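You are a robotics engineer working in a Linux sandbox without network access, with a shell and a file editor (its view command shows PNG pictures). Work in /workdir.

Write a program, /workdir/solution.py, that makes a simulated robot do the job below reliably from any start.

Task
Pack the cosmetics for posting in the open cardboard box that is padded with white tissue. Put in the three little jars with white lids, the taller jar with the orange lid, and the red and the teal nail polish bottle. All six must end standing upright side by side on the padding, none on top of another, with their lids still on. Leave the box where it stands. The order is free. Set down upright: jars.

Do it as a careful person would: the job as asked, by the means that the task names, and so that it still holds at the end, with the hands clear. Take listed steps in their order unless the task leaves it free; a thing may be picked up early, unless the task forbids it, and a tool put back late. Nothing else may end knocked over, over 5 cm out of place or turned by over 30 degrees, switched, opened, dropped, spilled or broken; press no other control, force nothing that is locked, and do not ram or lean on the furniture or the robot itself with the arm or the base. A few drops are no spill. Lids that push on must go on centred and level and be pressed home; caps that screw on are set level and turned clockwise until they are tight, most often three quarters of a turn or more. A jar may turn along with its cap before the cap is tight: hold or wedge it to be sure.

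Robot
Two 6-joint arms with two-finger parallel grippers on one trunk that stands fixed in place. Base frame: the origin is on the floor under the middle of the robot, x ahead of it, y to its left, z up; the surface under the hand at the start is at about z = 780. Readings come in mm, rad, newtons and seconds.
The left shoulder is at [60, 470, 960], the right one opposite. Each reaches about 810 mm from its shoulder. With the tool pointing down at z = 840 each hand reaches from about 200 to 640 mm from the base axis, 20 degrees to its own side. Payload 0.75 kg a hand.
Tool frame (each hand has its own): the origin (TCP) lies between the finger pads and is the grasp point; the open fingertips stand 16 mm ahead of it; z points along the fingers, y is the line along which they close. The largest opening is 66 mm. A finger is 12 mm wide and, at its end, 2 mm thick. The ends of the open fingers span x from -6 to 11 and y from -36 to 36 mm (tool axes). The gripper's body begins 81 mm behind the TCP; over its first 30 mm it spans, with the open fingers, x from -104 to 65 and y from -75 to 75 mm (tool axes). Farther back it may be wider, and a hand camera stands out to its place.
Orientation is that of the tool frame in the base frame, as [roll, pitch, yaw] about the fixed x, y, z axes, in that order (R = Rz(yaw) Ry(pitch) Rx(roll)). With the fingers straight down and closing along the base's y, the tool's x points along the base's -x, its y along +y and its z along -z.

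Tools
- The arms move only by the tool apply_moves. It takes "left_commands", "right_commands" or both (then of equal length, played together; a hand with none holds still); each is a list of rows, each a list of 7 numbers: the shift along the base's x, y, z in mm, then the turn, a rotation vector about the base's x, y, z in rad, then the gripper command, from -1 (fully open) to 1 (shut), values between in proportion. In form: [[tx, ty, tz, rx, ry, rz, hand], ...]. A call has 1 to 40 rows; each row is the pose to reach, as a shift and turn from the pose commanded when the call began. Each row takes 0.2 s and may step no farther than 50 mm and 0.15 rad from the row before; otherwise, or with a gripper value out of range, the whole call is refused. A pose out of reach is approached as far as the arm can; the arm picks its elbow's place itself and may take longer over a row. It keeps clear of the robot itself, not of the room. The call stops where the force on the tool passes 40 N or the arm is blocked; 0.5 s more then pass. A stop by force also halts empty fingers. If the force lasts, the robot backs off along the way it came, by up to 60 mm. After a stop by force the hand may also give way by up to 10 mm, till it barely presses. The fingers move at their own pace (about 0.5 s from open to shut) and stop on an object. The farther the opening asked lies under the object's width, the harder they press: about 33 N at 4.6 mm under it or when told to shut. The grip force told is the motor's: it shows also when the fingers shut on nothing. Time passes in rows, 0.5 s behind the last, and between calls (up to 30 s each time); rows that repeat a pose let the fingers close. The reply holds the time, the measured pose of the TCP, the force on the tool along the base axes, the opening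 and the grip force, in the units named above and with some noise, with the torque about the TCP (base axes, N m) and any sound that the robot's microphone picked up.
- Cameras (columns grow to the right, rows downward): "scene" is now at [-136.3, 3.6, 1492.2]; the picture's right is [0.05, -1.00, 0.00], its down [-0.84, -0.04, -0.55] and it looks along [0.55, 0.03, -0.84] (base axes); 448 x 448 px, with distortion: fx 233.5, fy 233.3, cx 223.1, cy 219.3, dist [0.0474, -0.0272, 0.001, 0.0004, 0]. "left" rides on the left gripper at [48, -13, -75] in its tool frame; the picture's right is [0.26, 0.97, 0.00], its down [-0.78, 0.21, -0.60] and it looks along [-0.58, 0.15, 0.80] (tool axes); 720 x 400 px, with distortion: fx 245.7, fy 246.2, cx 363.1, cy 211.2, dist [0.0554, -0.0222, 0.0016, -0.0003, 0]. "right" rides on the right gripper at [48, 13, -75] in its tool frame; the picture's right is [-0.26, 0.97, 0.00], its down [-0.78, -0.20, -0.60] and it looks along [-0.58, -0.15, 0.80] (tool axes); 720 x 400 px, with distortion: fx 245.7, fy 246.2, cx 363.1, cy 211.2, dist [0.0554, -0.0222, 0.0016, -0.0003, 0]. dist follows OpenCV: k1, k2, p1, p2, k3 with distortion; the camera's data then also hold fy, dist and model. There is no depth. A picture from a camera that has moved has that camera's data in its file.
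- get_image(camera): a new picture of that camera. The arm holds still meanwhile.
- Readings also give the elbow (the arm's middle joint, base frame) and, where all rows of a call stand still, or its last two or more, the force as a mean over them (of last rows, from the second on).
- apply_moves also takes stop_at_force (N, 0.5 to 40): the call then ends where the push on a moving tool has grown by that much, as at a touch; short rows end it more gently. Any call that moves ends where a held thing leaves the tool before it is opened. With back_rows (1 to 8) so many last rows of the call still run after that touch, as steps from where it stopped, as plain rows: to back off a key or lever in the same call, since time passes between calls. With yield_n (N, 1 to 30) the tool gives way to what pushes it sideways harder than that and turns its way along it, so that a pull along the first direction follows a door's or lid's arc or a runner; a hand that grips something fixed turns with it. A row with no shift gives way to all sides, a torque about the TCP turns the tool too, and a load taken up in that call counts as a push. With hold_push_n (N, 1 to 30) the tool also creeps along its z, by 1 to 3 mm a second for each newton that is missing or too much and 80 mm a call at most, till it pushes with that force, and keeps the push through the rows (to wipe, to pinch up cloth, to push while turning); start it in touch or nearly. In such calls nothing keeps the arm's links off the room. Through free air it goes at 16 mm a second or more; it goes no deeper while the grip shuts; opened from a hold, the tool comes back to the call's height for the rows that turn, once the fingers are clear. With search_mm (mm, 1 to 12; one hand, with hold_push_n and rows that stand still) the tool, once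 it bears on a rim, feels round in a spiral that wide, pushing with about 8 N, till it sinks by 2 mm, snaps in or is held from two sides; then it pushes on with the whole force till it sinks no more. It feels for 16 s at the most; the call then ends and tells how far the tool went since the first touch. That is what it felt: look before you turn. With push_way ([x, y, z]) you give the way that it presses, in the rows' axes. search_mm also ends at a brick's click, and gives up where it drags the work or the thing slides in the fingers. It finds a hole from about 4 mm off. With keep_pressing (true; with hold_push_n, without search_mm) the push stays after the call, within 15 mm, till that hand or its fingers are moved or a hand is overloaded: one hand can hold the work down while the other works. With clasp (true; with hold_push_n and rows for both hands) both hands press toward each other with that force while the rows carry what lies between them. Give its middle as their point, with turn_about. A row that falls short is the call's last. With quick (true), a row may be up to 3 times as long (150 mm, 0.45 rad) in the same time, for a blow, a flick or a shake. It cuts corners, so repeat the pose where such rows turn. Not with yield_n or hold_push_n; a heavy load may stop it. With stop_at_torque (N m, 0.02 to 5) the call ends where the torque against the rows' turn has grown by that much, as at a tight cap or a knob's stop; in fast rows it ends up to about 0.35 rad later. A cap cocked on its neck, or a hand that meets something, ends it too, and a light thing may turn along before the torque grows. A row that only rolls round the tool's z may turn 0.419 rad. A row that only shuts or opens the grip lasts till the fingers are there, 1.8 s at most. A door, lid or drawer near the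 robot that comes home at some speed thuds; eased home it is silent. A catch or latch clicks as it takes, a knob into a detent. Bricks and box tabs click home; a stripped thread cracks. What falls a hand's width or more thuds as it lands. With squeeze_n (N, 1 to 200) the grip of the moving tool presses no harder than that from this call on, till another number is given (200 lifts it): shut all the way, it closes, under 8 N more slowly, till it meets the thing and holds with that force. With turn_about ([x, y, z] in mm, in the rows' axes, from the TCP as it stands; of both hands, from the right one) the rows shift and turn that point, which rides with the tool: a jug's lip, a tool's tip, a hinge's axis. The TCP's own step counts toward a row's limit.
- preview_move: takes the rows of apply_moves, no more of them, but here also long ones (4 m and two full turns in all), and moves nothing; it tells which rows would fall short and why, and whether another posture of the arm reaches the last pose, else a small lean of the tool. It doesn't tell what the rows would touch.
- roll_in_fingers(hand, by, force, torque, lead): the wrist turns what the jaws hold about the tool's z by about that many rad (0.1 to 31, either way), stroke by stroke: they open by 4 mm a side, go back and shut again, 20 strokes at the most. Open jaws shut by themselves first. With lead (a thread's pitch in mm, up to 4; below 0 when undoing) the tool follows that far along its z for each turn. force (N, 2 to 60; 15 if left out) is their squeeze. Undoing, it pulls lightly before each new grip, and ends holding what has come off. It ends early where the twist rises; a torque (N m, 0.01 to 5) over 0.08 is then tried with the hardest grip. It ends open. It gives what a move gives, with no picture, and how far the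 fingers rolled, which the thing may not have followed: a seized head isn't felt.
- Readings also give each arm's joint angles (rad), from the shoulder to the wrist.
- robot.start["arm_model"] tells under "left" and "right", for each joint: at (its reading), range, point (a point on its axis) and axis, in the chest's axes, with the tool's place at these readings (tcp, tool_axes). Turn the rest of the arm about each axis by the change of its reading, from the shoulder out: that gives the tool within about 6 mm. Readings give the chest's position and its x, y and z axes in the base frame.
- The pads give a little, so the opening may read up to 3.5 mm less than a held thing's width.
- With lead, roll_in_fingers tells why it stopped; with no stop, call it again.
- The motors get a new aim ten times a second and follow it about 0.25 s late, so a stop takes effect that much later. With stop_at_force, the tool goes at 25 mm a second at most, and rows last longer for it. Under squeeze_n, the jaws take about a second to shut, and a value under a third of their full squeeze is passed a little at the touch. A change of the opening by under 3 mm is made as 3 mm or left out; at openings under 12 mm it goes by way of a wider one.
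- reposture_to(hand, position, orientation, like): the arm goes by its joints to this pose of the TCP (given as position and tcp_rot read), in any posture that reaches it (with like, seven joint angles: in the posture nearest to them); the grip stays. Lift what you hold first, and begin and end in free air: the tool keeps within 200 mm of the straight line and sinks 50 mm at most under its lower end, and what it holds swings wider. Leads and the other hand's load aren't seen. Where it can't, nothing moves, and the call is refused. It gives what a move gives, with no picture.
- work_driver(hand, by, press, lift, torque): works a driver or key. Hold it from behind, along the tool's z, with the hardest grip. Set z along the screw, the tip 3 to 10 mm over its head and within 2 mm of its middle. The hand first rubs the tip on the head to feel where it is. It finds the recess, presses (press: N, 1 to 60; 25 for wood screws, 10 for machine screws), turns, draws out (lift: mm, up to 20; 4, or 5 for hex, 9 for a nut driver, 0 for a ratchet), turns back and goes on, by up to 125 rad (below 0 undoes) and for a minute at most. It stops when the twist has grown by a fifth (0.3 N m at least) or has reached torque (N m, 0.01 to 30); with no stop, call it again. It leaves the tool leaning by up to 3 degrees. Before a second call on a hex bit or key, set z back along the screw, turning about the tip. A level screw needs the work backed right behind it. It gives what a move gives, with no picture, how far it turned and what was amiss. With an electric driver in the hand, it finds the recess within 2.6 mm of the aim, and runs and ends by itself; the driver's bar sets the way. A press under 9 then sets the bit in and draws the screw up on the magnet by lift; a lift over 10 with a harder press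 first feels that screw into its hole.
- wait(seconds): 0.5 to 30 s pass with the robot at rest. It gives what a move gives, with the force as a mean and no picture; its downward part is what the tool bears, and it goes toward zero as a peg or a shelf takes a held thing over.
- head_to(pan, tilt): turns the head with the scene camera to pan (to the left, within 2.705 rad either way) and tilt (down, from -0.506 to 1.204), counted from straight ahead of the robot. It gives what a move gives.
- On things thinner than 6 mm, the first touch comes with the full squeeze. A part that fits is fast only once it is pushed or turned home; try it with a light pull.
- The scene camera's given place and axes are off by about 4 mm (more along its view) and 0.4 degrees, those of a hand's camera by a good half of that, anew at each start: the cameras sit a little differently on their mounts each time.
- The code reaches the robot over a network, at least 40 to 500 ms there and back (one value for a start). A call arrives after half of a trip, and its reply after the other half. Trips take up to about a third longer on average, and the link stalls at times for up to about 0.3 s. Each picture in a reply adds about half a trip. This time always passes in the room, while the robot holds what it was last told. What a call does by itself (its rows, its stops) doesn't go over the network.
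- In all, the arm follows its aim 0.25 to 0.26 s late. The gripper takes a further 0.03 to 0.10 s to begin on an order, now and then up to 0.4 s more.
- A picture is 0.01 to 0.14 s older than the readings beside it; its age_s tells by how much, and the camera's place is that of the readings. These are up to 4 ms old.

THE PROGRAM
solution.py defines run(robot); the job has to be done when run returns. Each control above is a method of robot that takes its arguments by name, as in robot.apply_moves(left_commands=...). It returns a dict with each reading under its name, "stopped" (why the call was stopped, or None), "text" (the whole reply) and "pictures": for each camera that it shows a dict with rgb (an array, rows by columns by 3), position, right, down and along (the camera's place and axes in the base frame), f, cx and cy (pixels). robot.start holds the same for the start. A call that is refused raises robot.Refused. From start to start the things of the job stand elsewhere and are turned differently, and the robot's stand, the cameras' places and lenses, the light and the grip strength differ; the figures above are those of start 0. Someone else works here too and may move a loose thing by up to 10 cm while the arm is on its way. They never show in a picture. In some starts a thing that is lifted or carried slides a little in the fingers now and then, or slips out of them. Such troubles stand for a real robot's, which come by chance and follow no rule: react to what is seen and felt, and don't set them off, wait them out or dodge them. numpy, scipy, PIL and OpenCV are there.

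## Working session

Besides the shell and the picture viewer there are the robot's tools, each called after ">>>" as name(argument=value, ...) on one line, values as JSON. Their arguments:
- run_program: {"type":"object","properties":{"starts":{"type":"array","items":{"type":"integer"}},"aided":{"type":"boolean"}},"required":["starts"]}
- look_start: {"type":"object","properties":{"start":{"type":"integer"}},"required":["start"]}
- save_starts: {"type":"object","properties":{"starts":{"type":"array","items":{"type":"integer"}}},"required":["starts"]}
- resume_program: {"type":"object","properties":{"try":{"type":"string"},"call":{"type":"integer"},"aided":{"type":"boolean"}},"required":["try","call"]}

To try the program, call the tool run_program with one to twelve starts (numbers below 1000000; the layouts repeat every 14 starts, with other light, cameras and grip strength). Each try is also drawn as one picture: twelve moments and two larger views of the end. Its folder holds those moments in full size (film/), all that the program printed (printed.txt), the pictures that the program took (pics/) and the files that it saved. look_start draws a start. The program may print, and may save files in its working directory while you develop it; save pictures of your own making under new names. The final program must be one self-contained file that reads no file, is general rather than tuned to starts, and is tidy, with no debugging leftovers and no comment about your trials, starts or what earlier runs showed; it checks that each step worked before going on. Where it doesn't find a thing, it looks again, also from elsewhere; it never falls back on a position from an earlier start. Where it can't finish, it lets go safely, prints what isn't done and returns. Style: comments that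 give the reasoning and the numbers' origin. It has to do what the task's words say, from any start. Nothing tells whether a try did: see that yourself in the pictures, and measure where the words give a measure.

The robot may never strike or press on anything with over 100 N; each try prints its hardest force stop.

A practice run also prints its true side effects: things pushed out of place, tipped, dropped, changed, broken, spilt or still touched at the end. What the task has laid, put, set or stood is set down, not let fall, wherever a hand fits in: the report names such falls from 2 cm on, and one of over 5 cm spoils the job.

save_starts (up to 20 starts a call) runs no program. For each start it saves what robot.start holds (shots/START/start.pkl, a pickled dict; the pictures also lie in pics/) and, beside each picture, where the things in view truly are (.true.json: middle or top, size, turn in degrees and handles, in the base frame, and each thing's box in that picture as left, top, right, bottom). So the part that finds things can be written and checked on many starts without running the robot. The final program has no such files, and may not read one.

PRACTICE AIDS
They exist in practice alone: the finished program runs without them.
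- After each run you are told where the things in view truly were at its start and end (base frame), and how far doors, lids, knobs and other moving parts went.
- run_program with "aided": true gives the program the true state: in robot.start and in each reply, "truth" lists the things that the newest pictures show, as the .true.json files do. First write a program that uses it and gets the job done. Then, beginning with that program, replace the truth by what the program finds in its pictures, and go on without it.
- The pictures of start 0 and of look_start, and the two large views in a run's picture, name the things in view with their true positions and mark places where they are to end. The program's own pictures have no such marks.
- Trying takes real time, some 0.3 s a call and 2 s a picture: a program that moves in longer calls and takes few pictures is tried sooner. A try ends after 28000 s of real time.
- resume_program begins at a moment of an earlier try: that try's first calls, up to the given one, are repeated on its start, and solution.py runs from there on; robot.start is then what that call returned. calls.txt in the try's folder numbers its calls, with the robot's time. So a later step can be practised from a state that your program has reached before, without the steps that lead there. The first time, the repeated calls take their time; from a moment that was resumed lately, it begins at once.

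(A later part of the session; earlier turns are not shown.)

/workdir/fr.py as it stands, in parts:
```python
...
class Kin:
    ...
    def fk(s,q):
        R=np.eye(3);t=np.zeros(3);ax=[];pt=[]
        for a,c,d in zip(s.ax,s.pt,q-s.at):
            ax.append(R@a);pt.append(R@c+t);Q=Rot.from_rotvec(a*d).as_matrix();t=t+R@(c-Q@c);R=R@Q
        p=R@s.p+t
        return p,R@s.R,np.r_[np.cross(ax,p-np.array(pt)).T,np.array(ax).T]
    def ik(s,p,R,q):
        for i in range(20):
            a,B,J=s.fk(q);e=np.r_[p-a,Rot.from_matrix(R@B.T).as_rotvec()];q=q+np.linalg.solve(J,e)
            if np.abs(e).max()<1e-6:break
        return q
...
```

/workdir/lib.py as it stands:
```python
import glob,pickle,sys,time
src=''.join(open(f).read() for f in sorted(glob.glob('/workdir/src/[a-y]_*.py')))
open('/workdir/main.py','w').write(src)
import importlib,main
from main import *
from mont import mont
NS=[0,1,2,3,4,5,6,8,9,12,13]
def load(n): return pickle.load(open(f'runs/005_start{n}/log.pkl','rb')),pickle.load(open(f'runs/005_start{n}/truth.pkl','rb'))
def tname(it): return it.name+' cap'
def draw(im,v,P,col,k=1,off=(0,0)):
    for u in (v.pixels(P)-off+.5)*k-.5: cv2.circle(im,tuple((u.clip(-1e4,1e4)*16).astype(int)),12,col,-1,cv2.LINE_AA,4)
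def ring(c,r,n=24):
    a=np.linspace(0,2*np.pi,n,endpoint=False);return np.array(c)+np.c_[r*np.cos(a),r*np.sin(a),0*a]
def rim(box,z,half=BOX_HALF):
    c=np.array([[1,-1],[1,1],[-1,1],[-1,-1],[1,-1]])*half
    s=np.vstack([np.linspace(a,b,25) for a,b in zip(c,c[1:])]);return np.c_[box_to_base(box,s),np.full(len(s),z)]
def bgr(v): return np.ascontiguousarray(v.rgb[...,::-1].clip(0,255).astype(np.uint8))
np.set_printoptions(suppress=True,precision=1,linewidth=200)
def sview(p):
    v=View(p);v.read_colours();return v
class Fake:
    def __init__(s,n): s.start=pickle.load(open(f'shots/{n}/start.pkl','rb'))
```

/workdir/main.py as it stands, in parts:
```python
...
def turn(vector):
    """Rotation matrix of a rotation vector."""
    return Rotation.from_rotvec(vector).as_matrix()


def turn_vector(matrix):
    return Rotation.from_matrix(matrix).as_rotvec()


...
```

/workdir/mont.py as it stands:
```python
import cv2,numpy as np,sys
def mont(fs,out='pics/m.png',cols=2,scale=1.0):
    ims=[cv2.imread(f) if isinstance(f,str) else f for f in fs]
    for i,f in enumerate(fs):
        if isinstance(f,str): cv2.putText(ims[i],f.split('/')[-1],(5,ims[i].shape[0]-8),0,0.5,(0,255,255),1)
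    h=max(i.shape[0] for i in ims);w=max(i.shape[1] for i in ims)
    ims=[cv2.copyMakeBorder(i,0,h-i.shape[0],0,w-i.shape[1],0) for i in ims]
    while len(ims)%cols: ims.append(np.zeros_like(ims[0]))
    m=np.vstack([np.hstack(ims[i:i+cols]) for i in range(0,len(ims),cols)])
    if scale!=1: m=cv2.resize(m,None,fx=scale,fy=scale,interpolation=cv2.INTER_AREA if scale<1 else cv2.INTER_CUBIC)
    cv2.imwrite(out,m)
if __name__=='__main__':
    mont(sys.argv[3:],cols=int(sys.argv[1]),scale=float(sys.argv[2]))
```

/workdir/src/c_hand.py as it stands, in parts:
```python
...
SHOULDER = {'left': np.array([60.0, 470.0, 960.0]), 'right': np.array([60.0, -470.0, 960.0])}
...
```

```bash
cd /workdir; for n in 0 1 2 4 5 6 7 8 9 10; do echo "== $n"; grep -E "touch|STOPPED|SURPRISE|in hand" runs/008_start$n/log.txt | awk '/in hand/{w=$NF; next} {printf "%s w%s; ", $0, w} END{print ""}' | sed 's/  */ /g; s/touch True//g' | cut -c1-600; done
```

```text
== 0
[46]  [-0.9 -1. -0.1] w36.80; [82]  [ 1.4 -2.1 0.1] w38.40; [118]  [ 1.7 -1.8 -2.2] w41.60; [154]  [ 1.1 1. -0. ] w16.80; [191]  [0.9 1.4 0.7] w16.80; [210] STOPPED stopped in row 4 (right hand): the held thing left the tool; the commanded pose is now the measured one w16.80; [210] SURPRISE the right arm was stopped on its way w16.80; [211] STOPPED stopped in row 1 (right hand): the held thing left the tool; the commanded pose is now the measured one w16.80; 
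== 1
[38]  [-1.1 2.4 66.6] w36.70; [73]  [ 0.4 -0.3 -1.1] w38.60; [108]  [-0.9 0.1 -0.1] w42.60; [147]  [-0.8 -0.8 0.3] w16.80; [177]  [-2. -3.1 61.3] w16.80; [213]  [0.8 0.6 0.8] w47.60; 
== 2
[48]  [ 1.6 -1.5 -0.9] w36.70; [77]  [ 1.2 0.5 84.7] w38.40; [116]  [ 1.2 -0.9 -1.6] w42.20; [155]  [ 0. 1.2 -4.6] w16.80; [186]  [-1.5 0.3 45.6] w16.30; [213]  [-3.7 -0.4 62.3] w46.80; 
== 4
[46]  [ 0.7 -2.4 -0.9] w37.10; [81]  [ 1. -0.5 2.2] w38.50; [118]  [ 1.3 -1.2 -1.9] w42.80; [154]  [1.6 0.2 2.8] w16.90; [175] STOPPED stopped in row 5 (right hand): the held thing left the tool; the commanded pose is now the measured one w16.90; [175] SURPRISE the right arm was stopped on its way w16.90; 
== 5
[52]  [-0.4 -2.1 -1. ] w36.90; [85]  [0.2 0.3 0.2] w38.40; [121]  [ 1.2 -0.7 -0.2] w42.70; [157]  [-0.3 0.7 1.7] w16.80; [187]  [ 0.4 -1.1 75. ] w17.00; [222]  [2.3 1.6 1.5] w47.80; 
== 6
[51]  [ 0.7 -0.5 3.4] w34.30; [85]  [ 1.1 -1.6 0.3] w38.40; [113]  [-2.6 1.8 68.6] w42.20; [142] Traceback (most recent call last): File "solution.py", line 875, in run try: _run(Recorder(robot)) ~~~~^^^^^^^^^^^^^^^^^ File "solution.py", line 855, in run Job(robot).run() ~~~~~~~~~~~~~~^^ File "solution.py", line 841, in run self.place(arm, item, step) ~~~~~~~~~~^^^^^^^^^^^^^^^^^ File "solution.py", line 806, in place touch = arm.lower(xy, axes, floor - 15, floor + 10) File "solution.py", line 429, in lower self.send([-push]) ~~~~~~~~~^^^^^^^^^ File "solution.py", line 370, in send reply = self
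== 7
[49]  [-0.4 -1.4 -0.8] w36.90; [85]  [ 1.2 0.1 -0.5] w38.80; [121]  [-0.6 -0.7 1. ] w42.50; [158]  [ 0.5 1.6 -0.3] w16.70; [189]  [-2.1 -2. 52.3] w16.70; [223]  [1.1 0.8 2. ] w47.10; 
== 8
[39]  [ 0. 0.3 84.2] w36.90; [65]  [-1.7 2.3 69.2] w38.40; [106]  [-0.2 -1.6 -0.4] w42.80; [134]  [-0.5 -1.2 82.4] w16.80; [167]  [-1.4 -1.8 18.7] w16.90; [201]  [0.2 1.5 1.4] w47.70; 
== 9
[51]  [ 0.2 -1.2 -2. ] w36.70; [87]  [ 0.5 -1.8 -0.7] w38.40; [124]  [ 0.1 -1.1 -0.7] w42.00; [162]  [1.4 2.7 0.7] w16.60; [202]  [1. 1.4 0.3] w16.80; [242]  [1. 0.6 1.7] w47.60; 
== 10
[38]  [ 0.1 -1.1 89.8] w36.60; [68]  [-0.2 1.4 84.2] w38.60; [105]  [ 1. -0.5 0.5] w42.90; [141]  [1. 1. 1.2] w16.80; [177]  [-0. 0.2 0.1] w16.80; [204]  [-0.9 -3.5 39.9] w47.20; 
```

```bash
cd /workdir && cat > st.py <<'E'
import pickle,sys,glob,numpy as np
np.set_printoptions(suppress=True,precision=1,linewidth=200)
def show(run,a,b):
    d=glob.glob(f'runs/*{run}')[-1];st,C=pickle.load(open(d+'/calls.pkl','rb'));last=st
    for i,(n,k,o) in enumerate(C,1):
        if n!='apply_moves':
            if a<=i<=b: print(i,n,k)
            continue
        s=[x for x in k if x.endswith('commands')][0].split('_')[0];r=np.array(k[s+'_commands'])
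        if a<=i<=b: print(i,s[0],len(r),'cmd',r[-1,:3],'got',np.subtract(o[s+'_position'],last[s+'_position']),'z',o[s+'_position'][2],'dq',(1000*np.subtract(o[s+'_joint angles'],last[s+'_joint angles']))[[0,1,3,4,5,6]].round().astype(int),'F',np.array(o[s+'_contact_force']).round().astype(int),'w',o[s+'_gripper_width'],'dt %.1f'%(o['clock']-last['clock']),'STOP' if o['stopped'] else '')
        last=o
if __name__=='__main__':
  A=sys.argv[1:]
  for j in range(0,len(A),3): print('--',A[j]);show(A[j],int(A[j+1]),int(A[j+2]))
E
python st.py 008_start1 31 38 008_start10 31 38 008_start8 159 167 008_start2 207 213 008_start6 128 142
```

```text
-- 008_start1
31 l 11 cmd [  54.3 -233.5   -9. ] got [  58.  -232.8   -1.4] z 894.6 dq [  227   721 -1175    24   459   186] F [-15  26  -4] w 36.7 dt 3.1 
32 get_image {'camera': 'left'}
33 l 1 cmd [-4.4 -0.8  6. ] got [-4.3 -1.8 -8.5] z 886.1 dq [  7   7  20   0 -21  20] F [ 15 -24   2] w 36.7 dt 2.0 
34 l 1 cmd [2.6 2.8 4.5] got [-0.1  1.3 -0.3] z 885.8 dq [ -2  -9  15   4 -10   1] F [ 17 -29   0] w 36.7 dt 1.1 
35 l 1 cmd [-1.5 -3.2  8.9] got [-0.3  0.1  4.2] z 890.0 dq [ 0 -5 -7  0 10  0] F [ 0  2 -8] w 36.7 dt 1.1 
36 l 1 cmd [ -1.7   2.8 -29.1] got [ -0.6   1.4 -12.6] z 877.4 dq [  2   0  46  -7 -45   0] F [ 12 -19   2] w 36.7 dt 1.2 
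37 l 1 cmd [  3.1  -0.1 -11.1] got [ 1.3 -2.6 -4.1] z 873.3 dq [  0   0  12   0 -32   0] F [  7 -12   4] w 36.7 dt 1.1 
38 l 1 cmd [-3.1  0.1 11.1] got [-1.5  3.1 -0.7] z 872.6 dq [ 0  0  3  1 14  0] F [ 4 -5 -3] w 36.7 dt 1.2 
-- 008_start10
31 l 17 cmd [  39.6 -130.7  -11.8] got [  42.3 -130.6   -1.3] z 898.5 dq [  241   342  -534  -173   139 -1013] F [-12  17  -2] w 36.6 dt 4.4 
32 l 16 cmd [  48.2 -132.5   -1.8] got [  50.4 -132.9   -4.5] z 894.0 dq [   85   398  -701   -47    91 -1157] F [-18  28  -4] w 36.6 dt 4.2 
33 get_image {'camera': 'left'}
34 l 1 cmd [-3.6 -2.5  6.8] got [ -4.9  -1.4 -15.9] z 878.1 dq [ 16  -4  61 -22 -57  14] F [ 20 -31   0] w 36.6 dt 1.9 
35 l 1 cmd [ 1.5 -2.1 16. ] got [ 0.  -2.  10.6] z 888.7 dq [  4  -3 -27  -7  22  16] F [ -1   2 -10] w 36.6 dt 1.1 
36 l 1 cmd [  3.    4.1 -15.3] got [ 1.2  1.6 -8.8] z 879.9 dq [ -4 -13  55  -2 -52   2] F [ 19 -31   0] w 36.6 dt 1.2 
37 l 1 cmd [ -1.9   1.2 -26.3] got [ 0.7  0.2 -2.1] z 877.8 dq [ -2  -1   8   0 -11   3] F [-8 14  2] w 36.6 dt 1.2 
38 l 1 cmd [-1.1 -5.4 41.5] got [-1.  -1.9 18.2] z 896.0 dq [  6  -2 -57  -2  60   0] F [-4  9 -9] w 36.6 dt 1.3 
-- 008_start8
159 r 1 cmd [ -1.3  -2.3 -28.7] got [-0.4  0.5 -9.8] z 917.2 dq [  0   0  33   1 -43   4] F [ 8 12  3] w 16.9 dt 1.3 
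160 r 1 cmd [  0.3  -0.3 -11. ] got [-0.7 -0.9 -7.3] z 909.9 dq [  0   2  24  -5 -28   5] F [2 0 1] w 16.9 dt 1.3 
161 r 1 cmd [ 3.1  4.  -6.9] got [ 1.2  0.9 -6.2] z 903.7 dq [ 0 14 -3 -1 -5  0] F [-11 -17  -2] w 16.9 dt 1.2 
162 r 1 cmd [ -0.2  -5.1 -15.3] got [  0.9   0.2 -10. ] z 893.7 dq [ -2  14  10   3 -21  -4] F [2 4 6] w 16.9 dt 1.1 
163 r 1 cmd [ -3.5   1.2 -11. ] got [ -0.9  -1.  -11.1] z 882.6 dq [  2  12  18  -5 -25   0] F [3 5 6] w 16.9 dt 1.2 
164 r 1 cmd [ -0.8   0.8 -11. ] got [ -0.2   1.3 -11. ] z 871.6 dq [  0  16   9   2 -22   4] F [2 3 6] w 16.9 dt 1.3 
165 r 1 cmd [  2.2  -2.5 -11. ] got [-0.4 -1.1 -9.8] z 861.8 dq [ -2   1  33   0 -46   9] F [ 6 10 11] w 16.9 dt 1.2 
166 r 1 cmd [ 0.3  5.8 -4. ] got [0.8 1.1 0.1] z 861.9 dq [ 2  2 -4 -2 -1 -2] F [-10 -18   9] w 16.9 dt 1.1 
167 r 1 cmd [-2.5 -3.4 15. ] got [-2.  -2.3  0.5] z 862.4 dq [ 2  2 -5 -2 22  0] F [ -6 -11  -2] w 16.9 dt 1.2 
-- 008_start2
207 get_image {'camera': 'right'}
208 r 1 cmd [-5.8  3.6  7.6] got [-4.9  4.6 -9.5] z 942.3 dq [ 25   2  23 -45 -38  73] F [14 20  2] w 46.8 dt 0.9 
209 r 1 cmd [-1.2  0.1  5.4] got [-1.5 -0.8 -2.3] z 940.0 dq [  1 -13  29   3 -21  -1] F [15 22  0] w 46.8 dt 0.8 
210 r 1 cmd [ 1.3  1.6 12.3] got [0.5 1.5 9.3] z 949.3 dq [  0  -5 -15  -2   7  -2] F [ 1  0 -9] w 46.8 dt 0.7 
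211 r 1 cmd [ -0.8  -2.1 -32.3] got [ -3.1  -1.4 -15.7] z 933.6 dq [  5  -2  52   0 -40  -4] F [10 16  3] w 46.8 dt 0.9 
212 r 1 cmd [  6.5  -1.4 -11. ] got [ 3.8  0.8 -2.3] z 931.3 dq [ -5   0  14   9 -30 -10] F [ 5 10  3] w 46.8 dt 0.7 
213 r 1 cmd [-6.5  1.4 11. ] got [-4.3 -0.6 -2. ] z 929.3 dq [ 7  0  0 -9 12 12] F [ 2  3 -4] w 46.8 dt 0.9 
-- 008_start6
128 r 1 cmd [-1.6  1.4 -4.7] got [-1.1 -0.8 -5.8] z 841.6 dq [  0   5   8  -1 -15   3] F [4 2 6] w 36.0 dt 1.1 
129 r 1 cmd [4.9 3.6 0.4] got [ 1.3  1.4 -4.3] z 837.3 dq [  1  18 -10  -4   0   2] F [-12  -9   1] w 36.0 dt 0.9 
130 get_image {'camera': 'right'}
131 r 3 cmd [0. 0. 0.] got [0.2 0.2 0.1] z 837.4 dq [ 2  0  0 -3  0  4] F [-9 -8  3] w 16.7 dt 2.0 
132 r 1 cmd [ 1.2  0.7 23.2] got [-0.9 -0.8  6.7] z 844.1 dq [  0  -7 -14   0  36   0] F [  0  -1 -10] w 16.7 dt 0.9 
133 r 5 cmd [ -0.5  -1.8 112.2] got [  3.6   1.5 110.7] z 954.8 dq [   0 -138 -187    0  323   -4] F [-1 -1 -9] w 16.7 dt 1.7 
134 r 8 cmd [ 19.8  86.8 -11.8] got [23.1 84.9  3.6] z 958.4 dq [  93  241 -396   42  142 -494] F [-16 -17  -6] w 16.7 dt 2.4 
135 r 2 cmd [ -3.9  -0.1 -29.5] got [ -1.9   2.3 -23.5] z 934.9 dq [ 12  16  54 -18 -67   5] F [4 3 5] w 16.7 dt 1.1 
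136 get_image {'camera': 'right'}
137 r 1 cmd [-9.1  0.3  9. ] got [-10.   -0.5 -12.5] z 922.4 dq [ 15  -4  49  -3 -24  34] F [20 16 -1] w 16.7 dt 1.4 
138 r 1 cmd [ 2.1 -1.6  8.6] got [0.7 0.7 8.6] z 931.0 dq [  0 -23   7   0 -11   5] F [16 15  0] w 16.7 dt 0.9 
139 r 1 cmd [ -1.1  -1.1 -23.8] got [-1.8 -0.5 -6.3] z 924.7 dq [  0   0  23   3 -22   0] F [6 7 6] w 16.7 dt 0.9 
140 r 1 cmd [  1.5  -0.3 -10.9] got [ 2.  -0.1 -8.2] z 916.5 dq [ -1  13   5  -3 -16 -11] F [-3 -1  3] w 16.7 dt 1.0 
141 r 1 cmd [ -3.2   2.5 -11. ] got [-0.9  1.4 -7.8] z 908.7 dq [  3   5  19  -2 -30   9] F [6 5 9] w 17.0 dt 0.9 
142 r 1 cmd [  2.   -3.4 -10.9] got [ 0.5  2.3 -2.9] z 905.8 dq [  0   0  10   7 -24  -5] F [ 7  8 13] w 17.0 dt 1.1 
```

```bash
cd /workdir && cat > fr2.py <<'E'
from lib import *
from fr import Kin
import matplotlib; 
E
python -c "import matplotlib" 2>&1; cat > fr2.py <<'E'
from lib import *
from fr import Kin
R_=[]
for d in sorted(glob.glob('runs/00[78]_start*')):
    st,C=pickle.load(open(d+'/calls.pkl','rb'));n=int(d.split('start')[1])
    for s in('left','right'):
        K=Kin(st['arm_model'][s]);rd=lambda o:(np.array(o[s+'_position']),Rotation.from_euler('xyz',o[s+'_tcp_rot']).as_matrix())
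        p,R=rd(st);q0=np.array(st[s+'_joint angles'])[[0,1,3,4,5,6]]
        for i,(nm,k,o) in enumerate(C,1):
            if nm!='apply_moves' or s+'_commands' not in k: continue
            r=np.array(k[s+'_commands']);p=p+r[-1,:3];R=turn(r[-1,3:6])@R
            if o['stopped']: break
            q=np.array(o[s+'_joint angles'])[[0,1,3,4,5,6]];a,B,J=K.fk(q);pr,Rr=rd(o)
            qr=K.ik(pr,Rr,q);qc=K.ik(p,R,q)
            tau=J.T@np.r_[np.array(o[s+'_contact_force'])/1000,o[s+'_ft_torque']]
            R_.append(dict(n=n,s=s,i=i,rows=len(r),q=q,dq=q-q0,lag=qc-qr,fk=pr-a,fkr=turn_vector(Rr@B.T),tau=tau,rad=np.linalg.norm((pr-200*Rr[:,2]-SHOULDER[s])[:2]),z=pr[2],J=J));q0=q
pickle.dump(R_,open('pics/fr.pkl','wb'))
E
python fr2.py; cat > fr3.py <<'E'
from lib import *
R_=pickle.load(open('pics/fr.pkl','rb'))
print('fk mismatch',np.percentile([np.linalg.norm(r['fk']) for r in R_],[50,90,99]))
def plot(x,y,c,title,xr,yr,W=400,H=260):
    im=np.full((H,W,3),255,np.uint8);X=lambda v:int((v-xr[0])/(xr[1]-xr[0])*W);Y=lambda v:int(H-(v-yr[0])/(yr[1]-yr[0])*H)
    cv2.line(im,(0,Y(0)),(W,Y(0)),(180,)*3);
    for a,b,k in zip(x,y,c): cv2.circle(im,(X(a),Y(b)),1,k,-1)
    cv2.putText(im,f'{title} x{xr} y{yr}',(3,12),0,.4,(0,0,0));cv2.rectangle(im,(0,0),(W-1,H-1),(0,0,0));return im
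ims=[]
for j,tr in enumerate([1.5,4,2,.5,.6,.3]):
    S=[r for r in R_ if r['rows']<3];c=[(0,0,255) if r['dq'][j]>.0025 else (255,0,0) if r['dq'][j]<-.0025 else (0,170,0) for r in S]
    ims.append(plot([r['rad'] for r in S],[r['tau'][j] for r in S],c,f'tau{j} vs rad',(300,620),(-tr,tr)))
    ims.append(plot([r['lag'][j]*1000 for r in S],[r['tau'][j] for r in S],c,f'tau{j} vs lag',(-40,40),(-tr,tr)))
mont(ims,cols=4)
E
python fr3.py
```

```text
Traceback (most recent call last):
  File "<string>", line 1, in <module>
    import matplotlib
ModuleNotFoundError: No module named 'matplotlib'
fk mismatch [0.5 0.8 1. ]
```

View /workdir/pics/m.png

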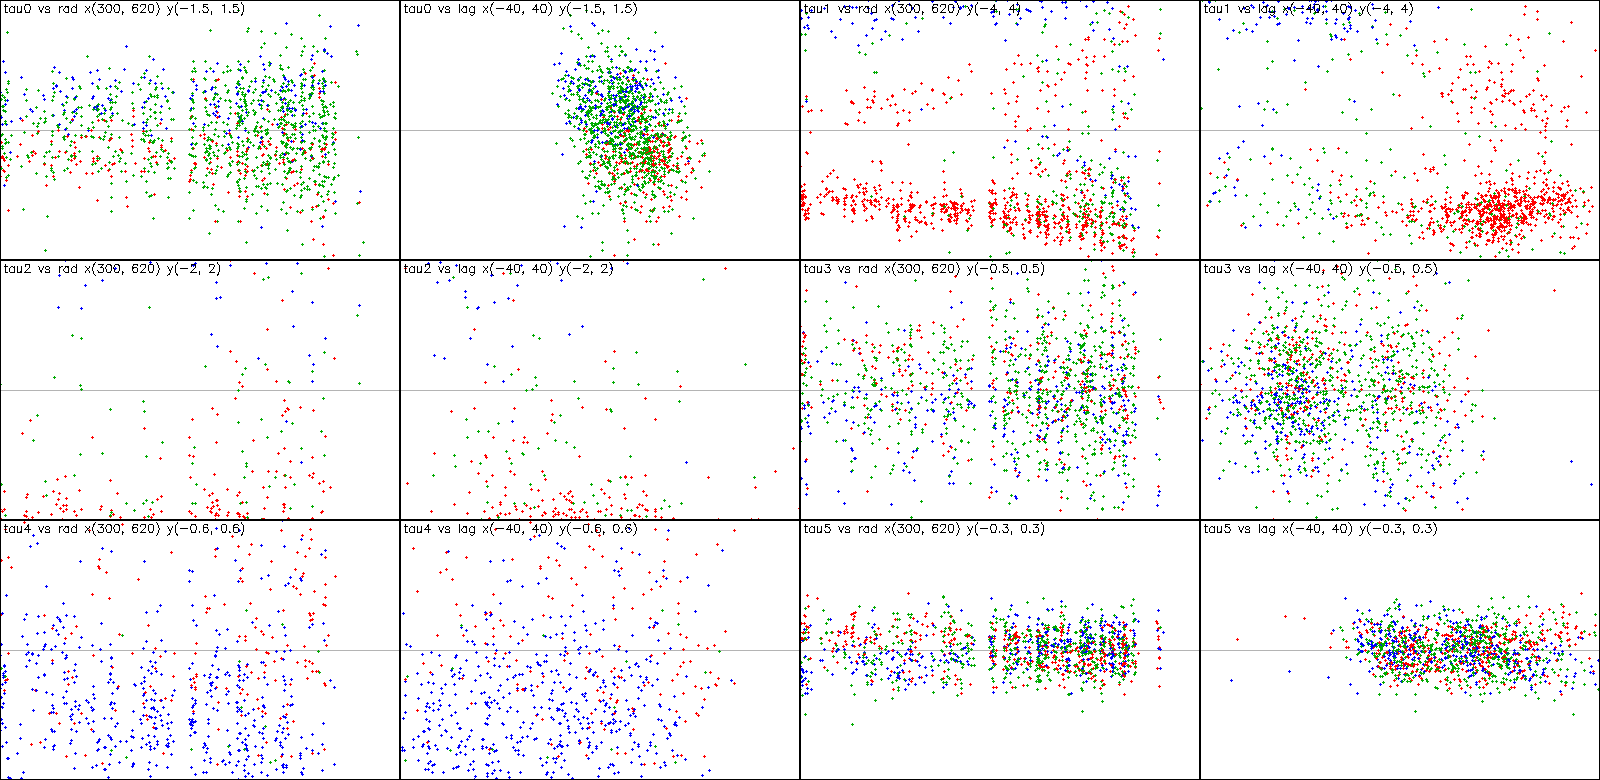

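```bash
cd /workdir && ls && cat build.sh && cat src/a_head.py src/c_hand.py
```

```text
__pycache__
an.py
an2.py
build.sh
col.py
exp
fing.py
fr.py
fr2.py
fr3.py
lay.py
lib.py
main.py
mont.py
pics
plan0.py
runs
shots
showlog.py
solution.py
sp.py
src
st.py
start0
t1.py
t2.py
t3.py
t4.py
t5.py
t6.py
t7.py
t8.py
v1.py
cat src/*.py > solution.py && python -m py_compile solution.py && wc -l solution.py
"""Pack six cosmetics upright, side by side, into the padded cardboard box.

The head camera finds the box and the items to about a centimetre. The arms'
readings are off by some millimetres and degrees, so each grasp and each descent
into the box is aimed with the camera of the hand that makes it. The hand is
almost as wide as the box, so spots and hand poses are planned for all items
together. Units: mm, rad, N; base frame unless said otherwise.
"""
from dataclasses import dataclass

import cv2
import numpy as np
from scipy.optimize import least_squares
from scipy.spatial.transform import Rotation

TABLE = 780.0                               # height of the table top, as given
BOX_HALF = np.array([116.0, 59.0])          # half length and width of the box, outside
BOX_INNER = np.array([111.0, 54.0])         # the same inside: the walls are 5 mm thick
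BOX_RIM, BOX_FLOOR = 71.0, 3.0              # above the table; the tissue gives way fully
# The strip of table on which the job's things stand, as centre and half size.
# It starts at the table's edge and ends where the other belongings begin.
WORK_AREA = np.array([345.0, 0.0]), np.array([165.0, 430.0])
UP = np.array([0.0, 0.0, 1.0])
RNG = np.random.default_rng(0)


@dataclass(eq=False)
class Item:
    """One thing to pack: its measures, and what is known of it at present."""
    name: str
    colour: str
    cap: float                # radius of the lid or cap, by which it is found and held
    radius: float             # radius of the room it takes
    height: float
    cap_low: float            # height of the lowest edge of the cap that shows clearly
    grip: float               # height of the TCP above its foot when it is held
    xy: np.ndarray = None     # where it stands on the table
    spot: np.ndarray = None   # where it stands in the box, in the box's axes


def cosmetics():
    """The items with their measured sizes, in packing order.

    Low ones go first, as the hand has to go deepest for them. Each is held as
    high as the pads allow, which keeps the wide part of the fingers out of the box.
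    """
    return [Item('lip balm', 'white', 19, 19, 26, 26, 23),
            Item('brow wax', 'white', 20, 20, 30, 30, 26),
            Item('eye cream', 'white', 22, 22, 40, 40, 35),
            Item('red nail polish', 'red', 9, 18, 72, 40, 62),
            Item('teal nail polish', 'teal', 9, 18, 72, 40, 62),
            Item('night cream', 'orange', 24.5, 24.5, 97, 67, 86)]


def turn(vector):
    """Rotation matrix of a rotation vector."""
    return Rotation.from_rotvec(vector).as_matrix()


def turn_vector(matrix):
    return Rotation.from_matrix(matrix).as_rotvec()


def wrap(angle, period=2 * np.pi):
    return (angle + period / 2) % period - period / 2


def box_to_base(box, spot):
    """Base x, y of points given in the axes of the box (x, y, yaw)."""
    return box[:2] + spot @ turn(UP * box[2])[:2, :2].T


def base_to_box(box, xy):
    return (xy - box[:2]) @ turn(UP * box[2])[:2, :2]


# ----------------------------------------------------------------- the hand

OPEN = 66.0                                  # largest opening
TIPS = 16.0                                  # the fingertips stand this far ahead of the TCP
PAD = 2.0                                    # the middle of the pads lies this far along the tool's x
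SHOULDER = {'left': np.array([60.0, 470.0, 960.0]), 'right': np.array([60.0, -470.0, 960.0])}
WRIST = 200.0                                # from the wrist's centre to the TCP (arm model)
ARM_WEIGHTS = np.array([1, 1, 1, WRIST, WRIST, WRIST])   # makes turns count like shifts
STRETCH = 588.0                              # shoulder to wrist; the links allow 606


def tool_axes(yaw, lean):
    """Fingers down, leaning by `lean` toward the heading `yaw`, closing across that heading."""
    return turn(UP * yaw) @ turn([0, -lean, 0]) @ np.diag([-1.0, 1.0, -1.0])


def finger_points(width, side):
    """Points on a finger's back in tool axes, from its taper in the hand's pictures."""
    back = np.arange(0.0, 71, 10)
    y = side * (width / 2 + np.minimum(2 + 0.42 * back, 27))
    return np.vstack([np.c_[x, y, TIPS - back] for x in (-3 - 0.42 * back, 3 - 0.1 * back, 9 + 0.25 * back)])


def hand_points(width):
    """Points on the fingers, their rail, the camera and the bracket opposite it."""
    body = [(x, y, -81) for x in (-32, 30) for y in (-75, -40, 40, 75)]
    body += [(x, y, z) for x, z in ((65, -70), (45, -70), (-104, -81), (-70, -81)) for y in (-22, 22)]
    return np.vstack([finger_points(width, 1), finger_points(width, -1), body])


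def finger_outline(pose):
    """The edges of the open fingers that stand against the table in the hand's picture."""
    points, tangents = [], []
    for side in (1, -1):
        corners = np.array([[18, 51.7, -29], [8.3, 33.3, TIPS], [-1.2, 33, TIPS], [-18.8, 38.7, -29]]) * [1, side, 1]
        for a, b, count in zip(corners, corners[1:], (14, 8, 14)):
            points += [a + (b - a) * s for s in np.linspace(0.15, 0.85, count)]
            tangents += [side * (b - a) / np.linalg.norm(b - a)] * count
    return np.array(points) + pose[:3], np.array(tangents), -np.ones(len(points))


class Arm:
    """One arm, moved and read in true coordinates as far as its calibration goes."""

    # Half the play that friction leaves between a joint's aim and its angle, shoulder to
    # wrist. Three quarters of what the readings show, so that a reversal doesn't overshoot.
    PLAY = np.array([0.003, 0.013, 0.007, 0.001, 0.004, 0.001])
    JOINTS = [0, 1, 3, 4, 5, 6]              # the third of the seven readings is a dummy

    def __init__(self, robot, side):
        self.robot, self.side = robot, side
        self.model = robot.start['arm_model'][side]
        self.zero_errors = np.zeros(6)       # true angle less reading, for each joint
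        self.offset = np.zeros(3)            # shift into the frame of the head camera
        self.camera_shift = np.zeros(3)      # true place of the camera less the given one
        self.sightings = []
        self.way = np.zeros(6)               # which way each joint went last
        self.opening = OPEN
        self.read(robot.start)

    def chain(self, angles):
        """Place and axes of the tool at these joint angles, and the Jacobian."""
        rotation, shift, points, axes = np.eye(3), np.zeros(3), [], []
        for joint, angle in zip(self.JOINTS, angles):
            point, axis = np.array(self.model['point'][joint]), np.array(self.model['axis'][joint])
            points.append(rotation @ point + shift)
            axes.append(rotation @ axis)
            rotation = rotation @ turn(axis * (angle - self.model['at'][joint]))
            shift = points[-1] - rotation @ point
        tcp = rotation @ self.model['tcp'] + shift
        return tcp, rotation, np.vstack([np.cross(axes, tcp - np.array(points)).T, np.array(axes).T])

    def true_pose(self, reading, zero_errors, offset):
        position, axes, angles = reading
        told, true = self.chain(angles), self.chain(angles + zero_errors)
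        return position + true[0] - told[0] + offset, true[1] @ told[1].T @ axes

    def read(self, reply):
        self.angles = np.array(reply[self.side + '_joint angles'])[self.JOINTS]
        self.reading = (np.array(reply[self.side + '_position'], float),
                        Rotation.from_euler('xyz', reply[self.side + '_tcp_rot']).as_matrix(), self.angles)
        self.position, self.axes = self.true_pose(self.reading, self.zero_errors, self.offset)
        self.width = reply[self.side + '_gripper_width']

    def send(self, rows):
        """Play rows of shift and turn with the present opening; False if the arm was stopped."""
        grip = 1 - 2 * self.opening / OPEN
        reply = self.robot.apply_moves(**{self.side + '_commands': [[*map(float, row), float(grip)] for row in rows]})
        self.read(reply)
        self.last_row = np.array(rows[-1])
        if reply['stopped']:
            self.way = np.zeros(6)
        return not reply['stopped']

    def move(self, position, axes):
        """Go straight to a pose; False if the arm was stopped.

        The rows ask for what the readings still lack, and each joint that reverses is
        sent through its play at once. Without that the tool strays by up to 15 mm.
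        """
        shift, rotation = position - self.position, turn_vector(axes @ self.axes.T)
        # About half of what a row may do, which leaves room for the play and carries gently.
        count = int(max(np.linalg.norm(shift) / 24, np.linalg.norm(rotation) / 0.08)) + 1
        angles, rows = self.angles, []
        first, first_aim = self.chain(angles + self.zero_errors), self.chain(angles + self.PLAY * self.way)
        for part in np.arange(1, min(count, 40) + 1) / count:
            before = angles
            for _ in range(2):
                tcp, turned, jacobian = self.chain(angles + self.zero_errors)
                lack = np.r_[first[0] + part * shift - tcp, turn_vector(turn(part * rotation) @ first[1] @ turned.T)]
                # The slight damping only tells where the arm is stretched or the wrist straight.
                jacobian, lack = jacobian * ARM_WEIGHTS[:, None], lack * ARM_WEIGHTS
                angles = angles + np.linalg.solve(jacobian.T @ jacobian + 30 * np.eye(6), jacobian.T @ lack)
            self.way = np.where(abs(angles - before) > 0.0005, np.sign(angles - before), self.way)
            aim = self.chain(angles + self.PLAY * self.way)
            rows.append(np.r_[aim[0] - first_aim[0], turn_vector(aim[1] @ first_aim[1].T)])
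        return self.send(rows) and (count <= 40 or self.move(position, axes))

    def settle(self, position, axes, tolerance=1.2):
        """Go to a pose and correct till the readings agree; False if they don't."""
        for _ in range(5):
            if not self.move(position, axes):
                return False
            if np.linalg.norm(position - self.position) < tolerance:
                break
        return np.linalg.norm(position - self.position) < max(tolerance, 6)

    def lower(self, xy, axes, z, fine_below):
        """Go straight down to `z` or to a touch; True at a touch.

        The force readings are blurred by friction, but a touch is plain in the height,
        which stops following. The soft joints press 1.4 N for each mm that it lacks.
        """
        lack, push, way = 0.0, np.zeros(6), self.way
        while self.position[2] > z + 1:
            height = self.position[2]
            step = min(np.clip(height - fine_below, 4, 11), max(height - z, 2))
            if not self.move(np.r_[xy, height - step], axes):
                return True
            gone = height - self.position[2]
            if gone > step - 1:
                lack, push, way = 0.0, np.zeros(6), self.way
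                continue
            lack, push = lack + step - gone, push + self.last_row
            if lack > 6 and gone < 0.4 * step:
                # Take the push back, or the hand would drop when the fingers open.
                self.send([-push])
                self.way = way
                return True
        return False

    def grip(self, opening):
        self.opening = min(opening, OPEN)
        self.send(np.zeros((3, 6)))         # the fingers take up to a second

    def picture(self):
        return self.robot.get_image(camera=self.side)['pictures'][self.side]

    def look(self):
        return self.view(self.picture())

    def mount(self, picture):
        """The camera's given place and axes in tool axes."""
        position, axes, _ = self.reading
        return (axes.T @ (picture['position'] - position),
                axes.T @ np.array([picture['right'], picture['down'], picture['along']]).T)

    def view(self, picture):
        """The hand's picture from where the camera truly is, with the fingers masked."""
        eye, axes = self.mount(picture)
        view = View(picture, self.position + self.axes @ (eye + self.camera_shift), self.axes @ axes)
        for side in (1, -1):
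            finger = np.vstack([finger_points(self.width, side), [-19, side * (self.width / 2 + 4), -29]])
            view.hide(self.position + finger @ self.axes.T, 6)
        view.read_colours()
        return view

    def find_camera(self, picture):
        """How far the camera is off its given place, by where it shows the open fingers."""
        view = self.view(picture)
        view.eye, view.axes = self.mount(picture)
        view.free[:] = 1
        pose, _ = fit_outline(view, view.grey, finger_outline, np.zeros(5), [1.5, 1.5, 2.5, 0, 0], 0.2)
        return -pose[:3]

    def learn(self, view, tops):
        """Refit the joints' zero errors to all caps seen so far and to these {item: top}.

        Constant errors in the joints explain the hand's true pose to about a millimetre.
        The head camera's places count as good to 2 mm among themselves.
        """
        eye = self.axes.T @ (view.eye - self.position)
        self.sightings.append((self.reading, eye, [
            ((*item.xy, TABLE + item.height), item.cap, self.axes.T @ (top - self.position)) for item, top in tops.items()]))
        places = sorted({cap[0] for sighting in self.sightings for cap in sighting[2]})
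        # What each unknown may come to: the joints' errors, the offset, each place's error.
        spread = np.r_[np.radians([1.2, 1, 1.2, 2, 2.5, 3]), 10, 10, 1.5, [2] * 2 * len(places)]

        def misses(x):
            values, out = x * spread, [x]
            for reading, eye, caps in self.sightings:
                position, axes = self.true_pose(reading, values[:6], values[6:9])
                for place, radius, top in caps:
                    nudge = values[9:].reshape(-1, 2)[places.index(place)]
                    miss = axes.T @ (np.r_[nudge, 0] + place - position) - top
                    # The direction is good to a mm; the distance comes from the cap's
                    # radius, which is good to a quarter of a pixel.
                    distance = np.linalg.norm(top - eye)
                    ray = (top - eye) / distance
                    blur = 1 + distance ** 2 / (4 * view.focal[0] * radius)
                    out += [miss - ray * (miss @ ray), [miss @ ray / blur]]
            return np.concatenate(out)

        values = least_squares(misses, 0 * spread, loss='soft_l1', f_scale=2, max_nfev=15).x * spread
        self.zero_errors, self.offset = values[:6], values[6:9]
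        self.position, self.axes = self.true_pose(self.reading, self.zero_errors, self.offset)
```

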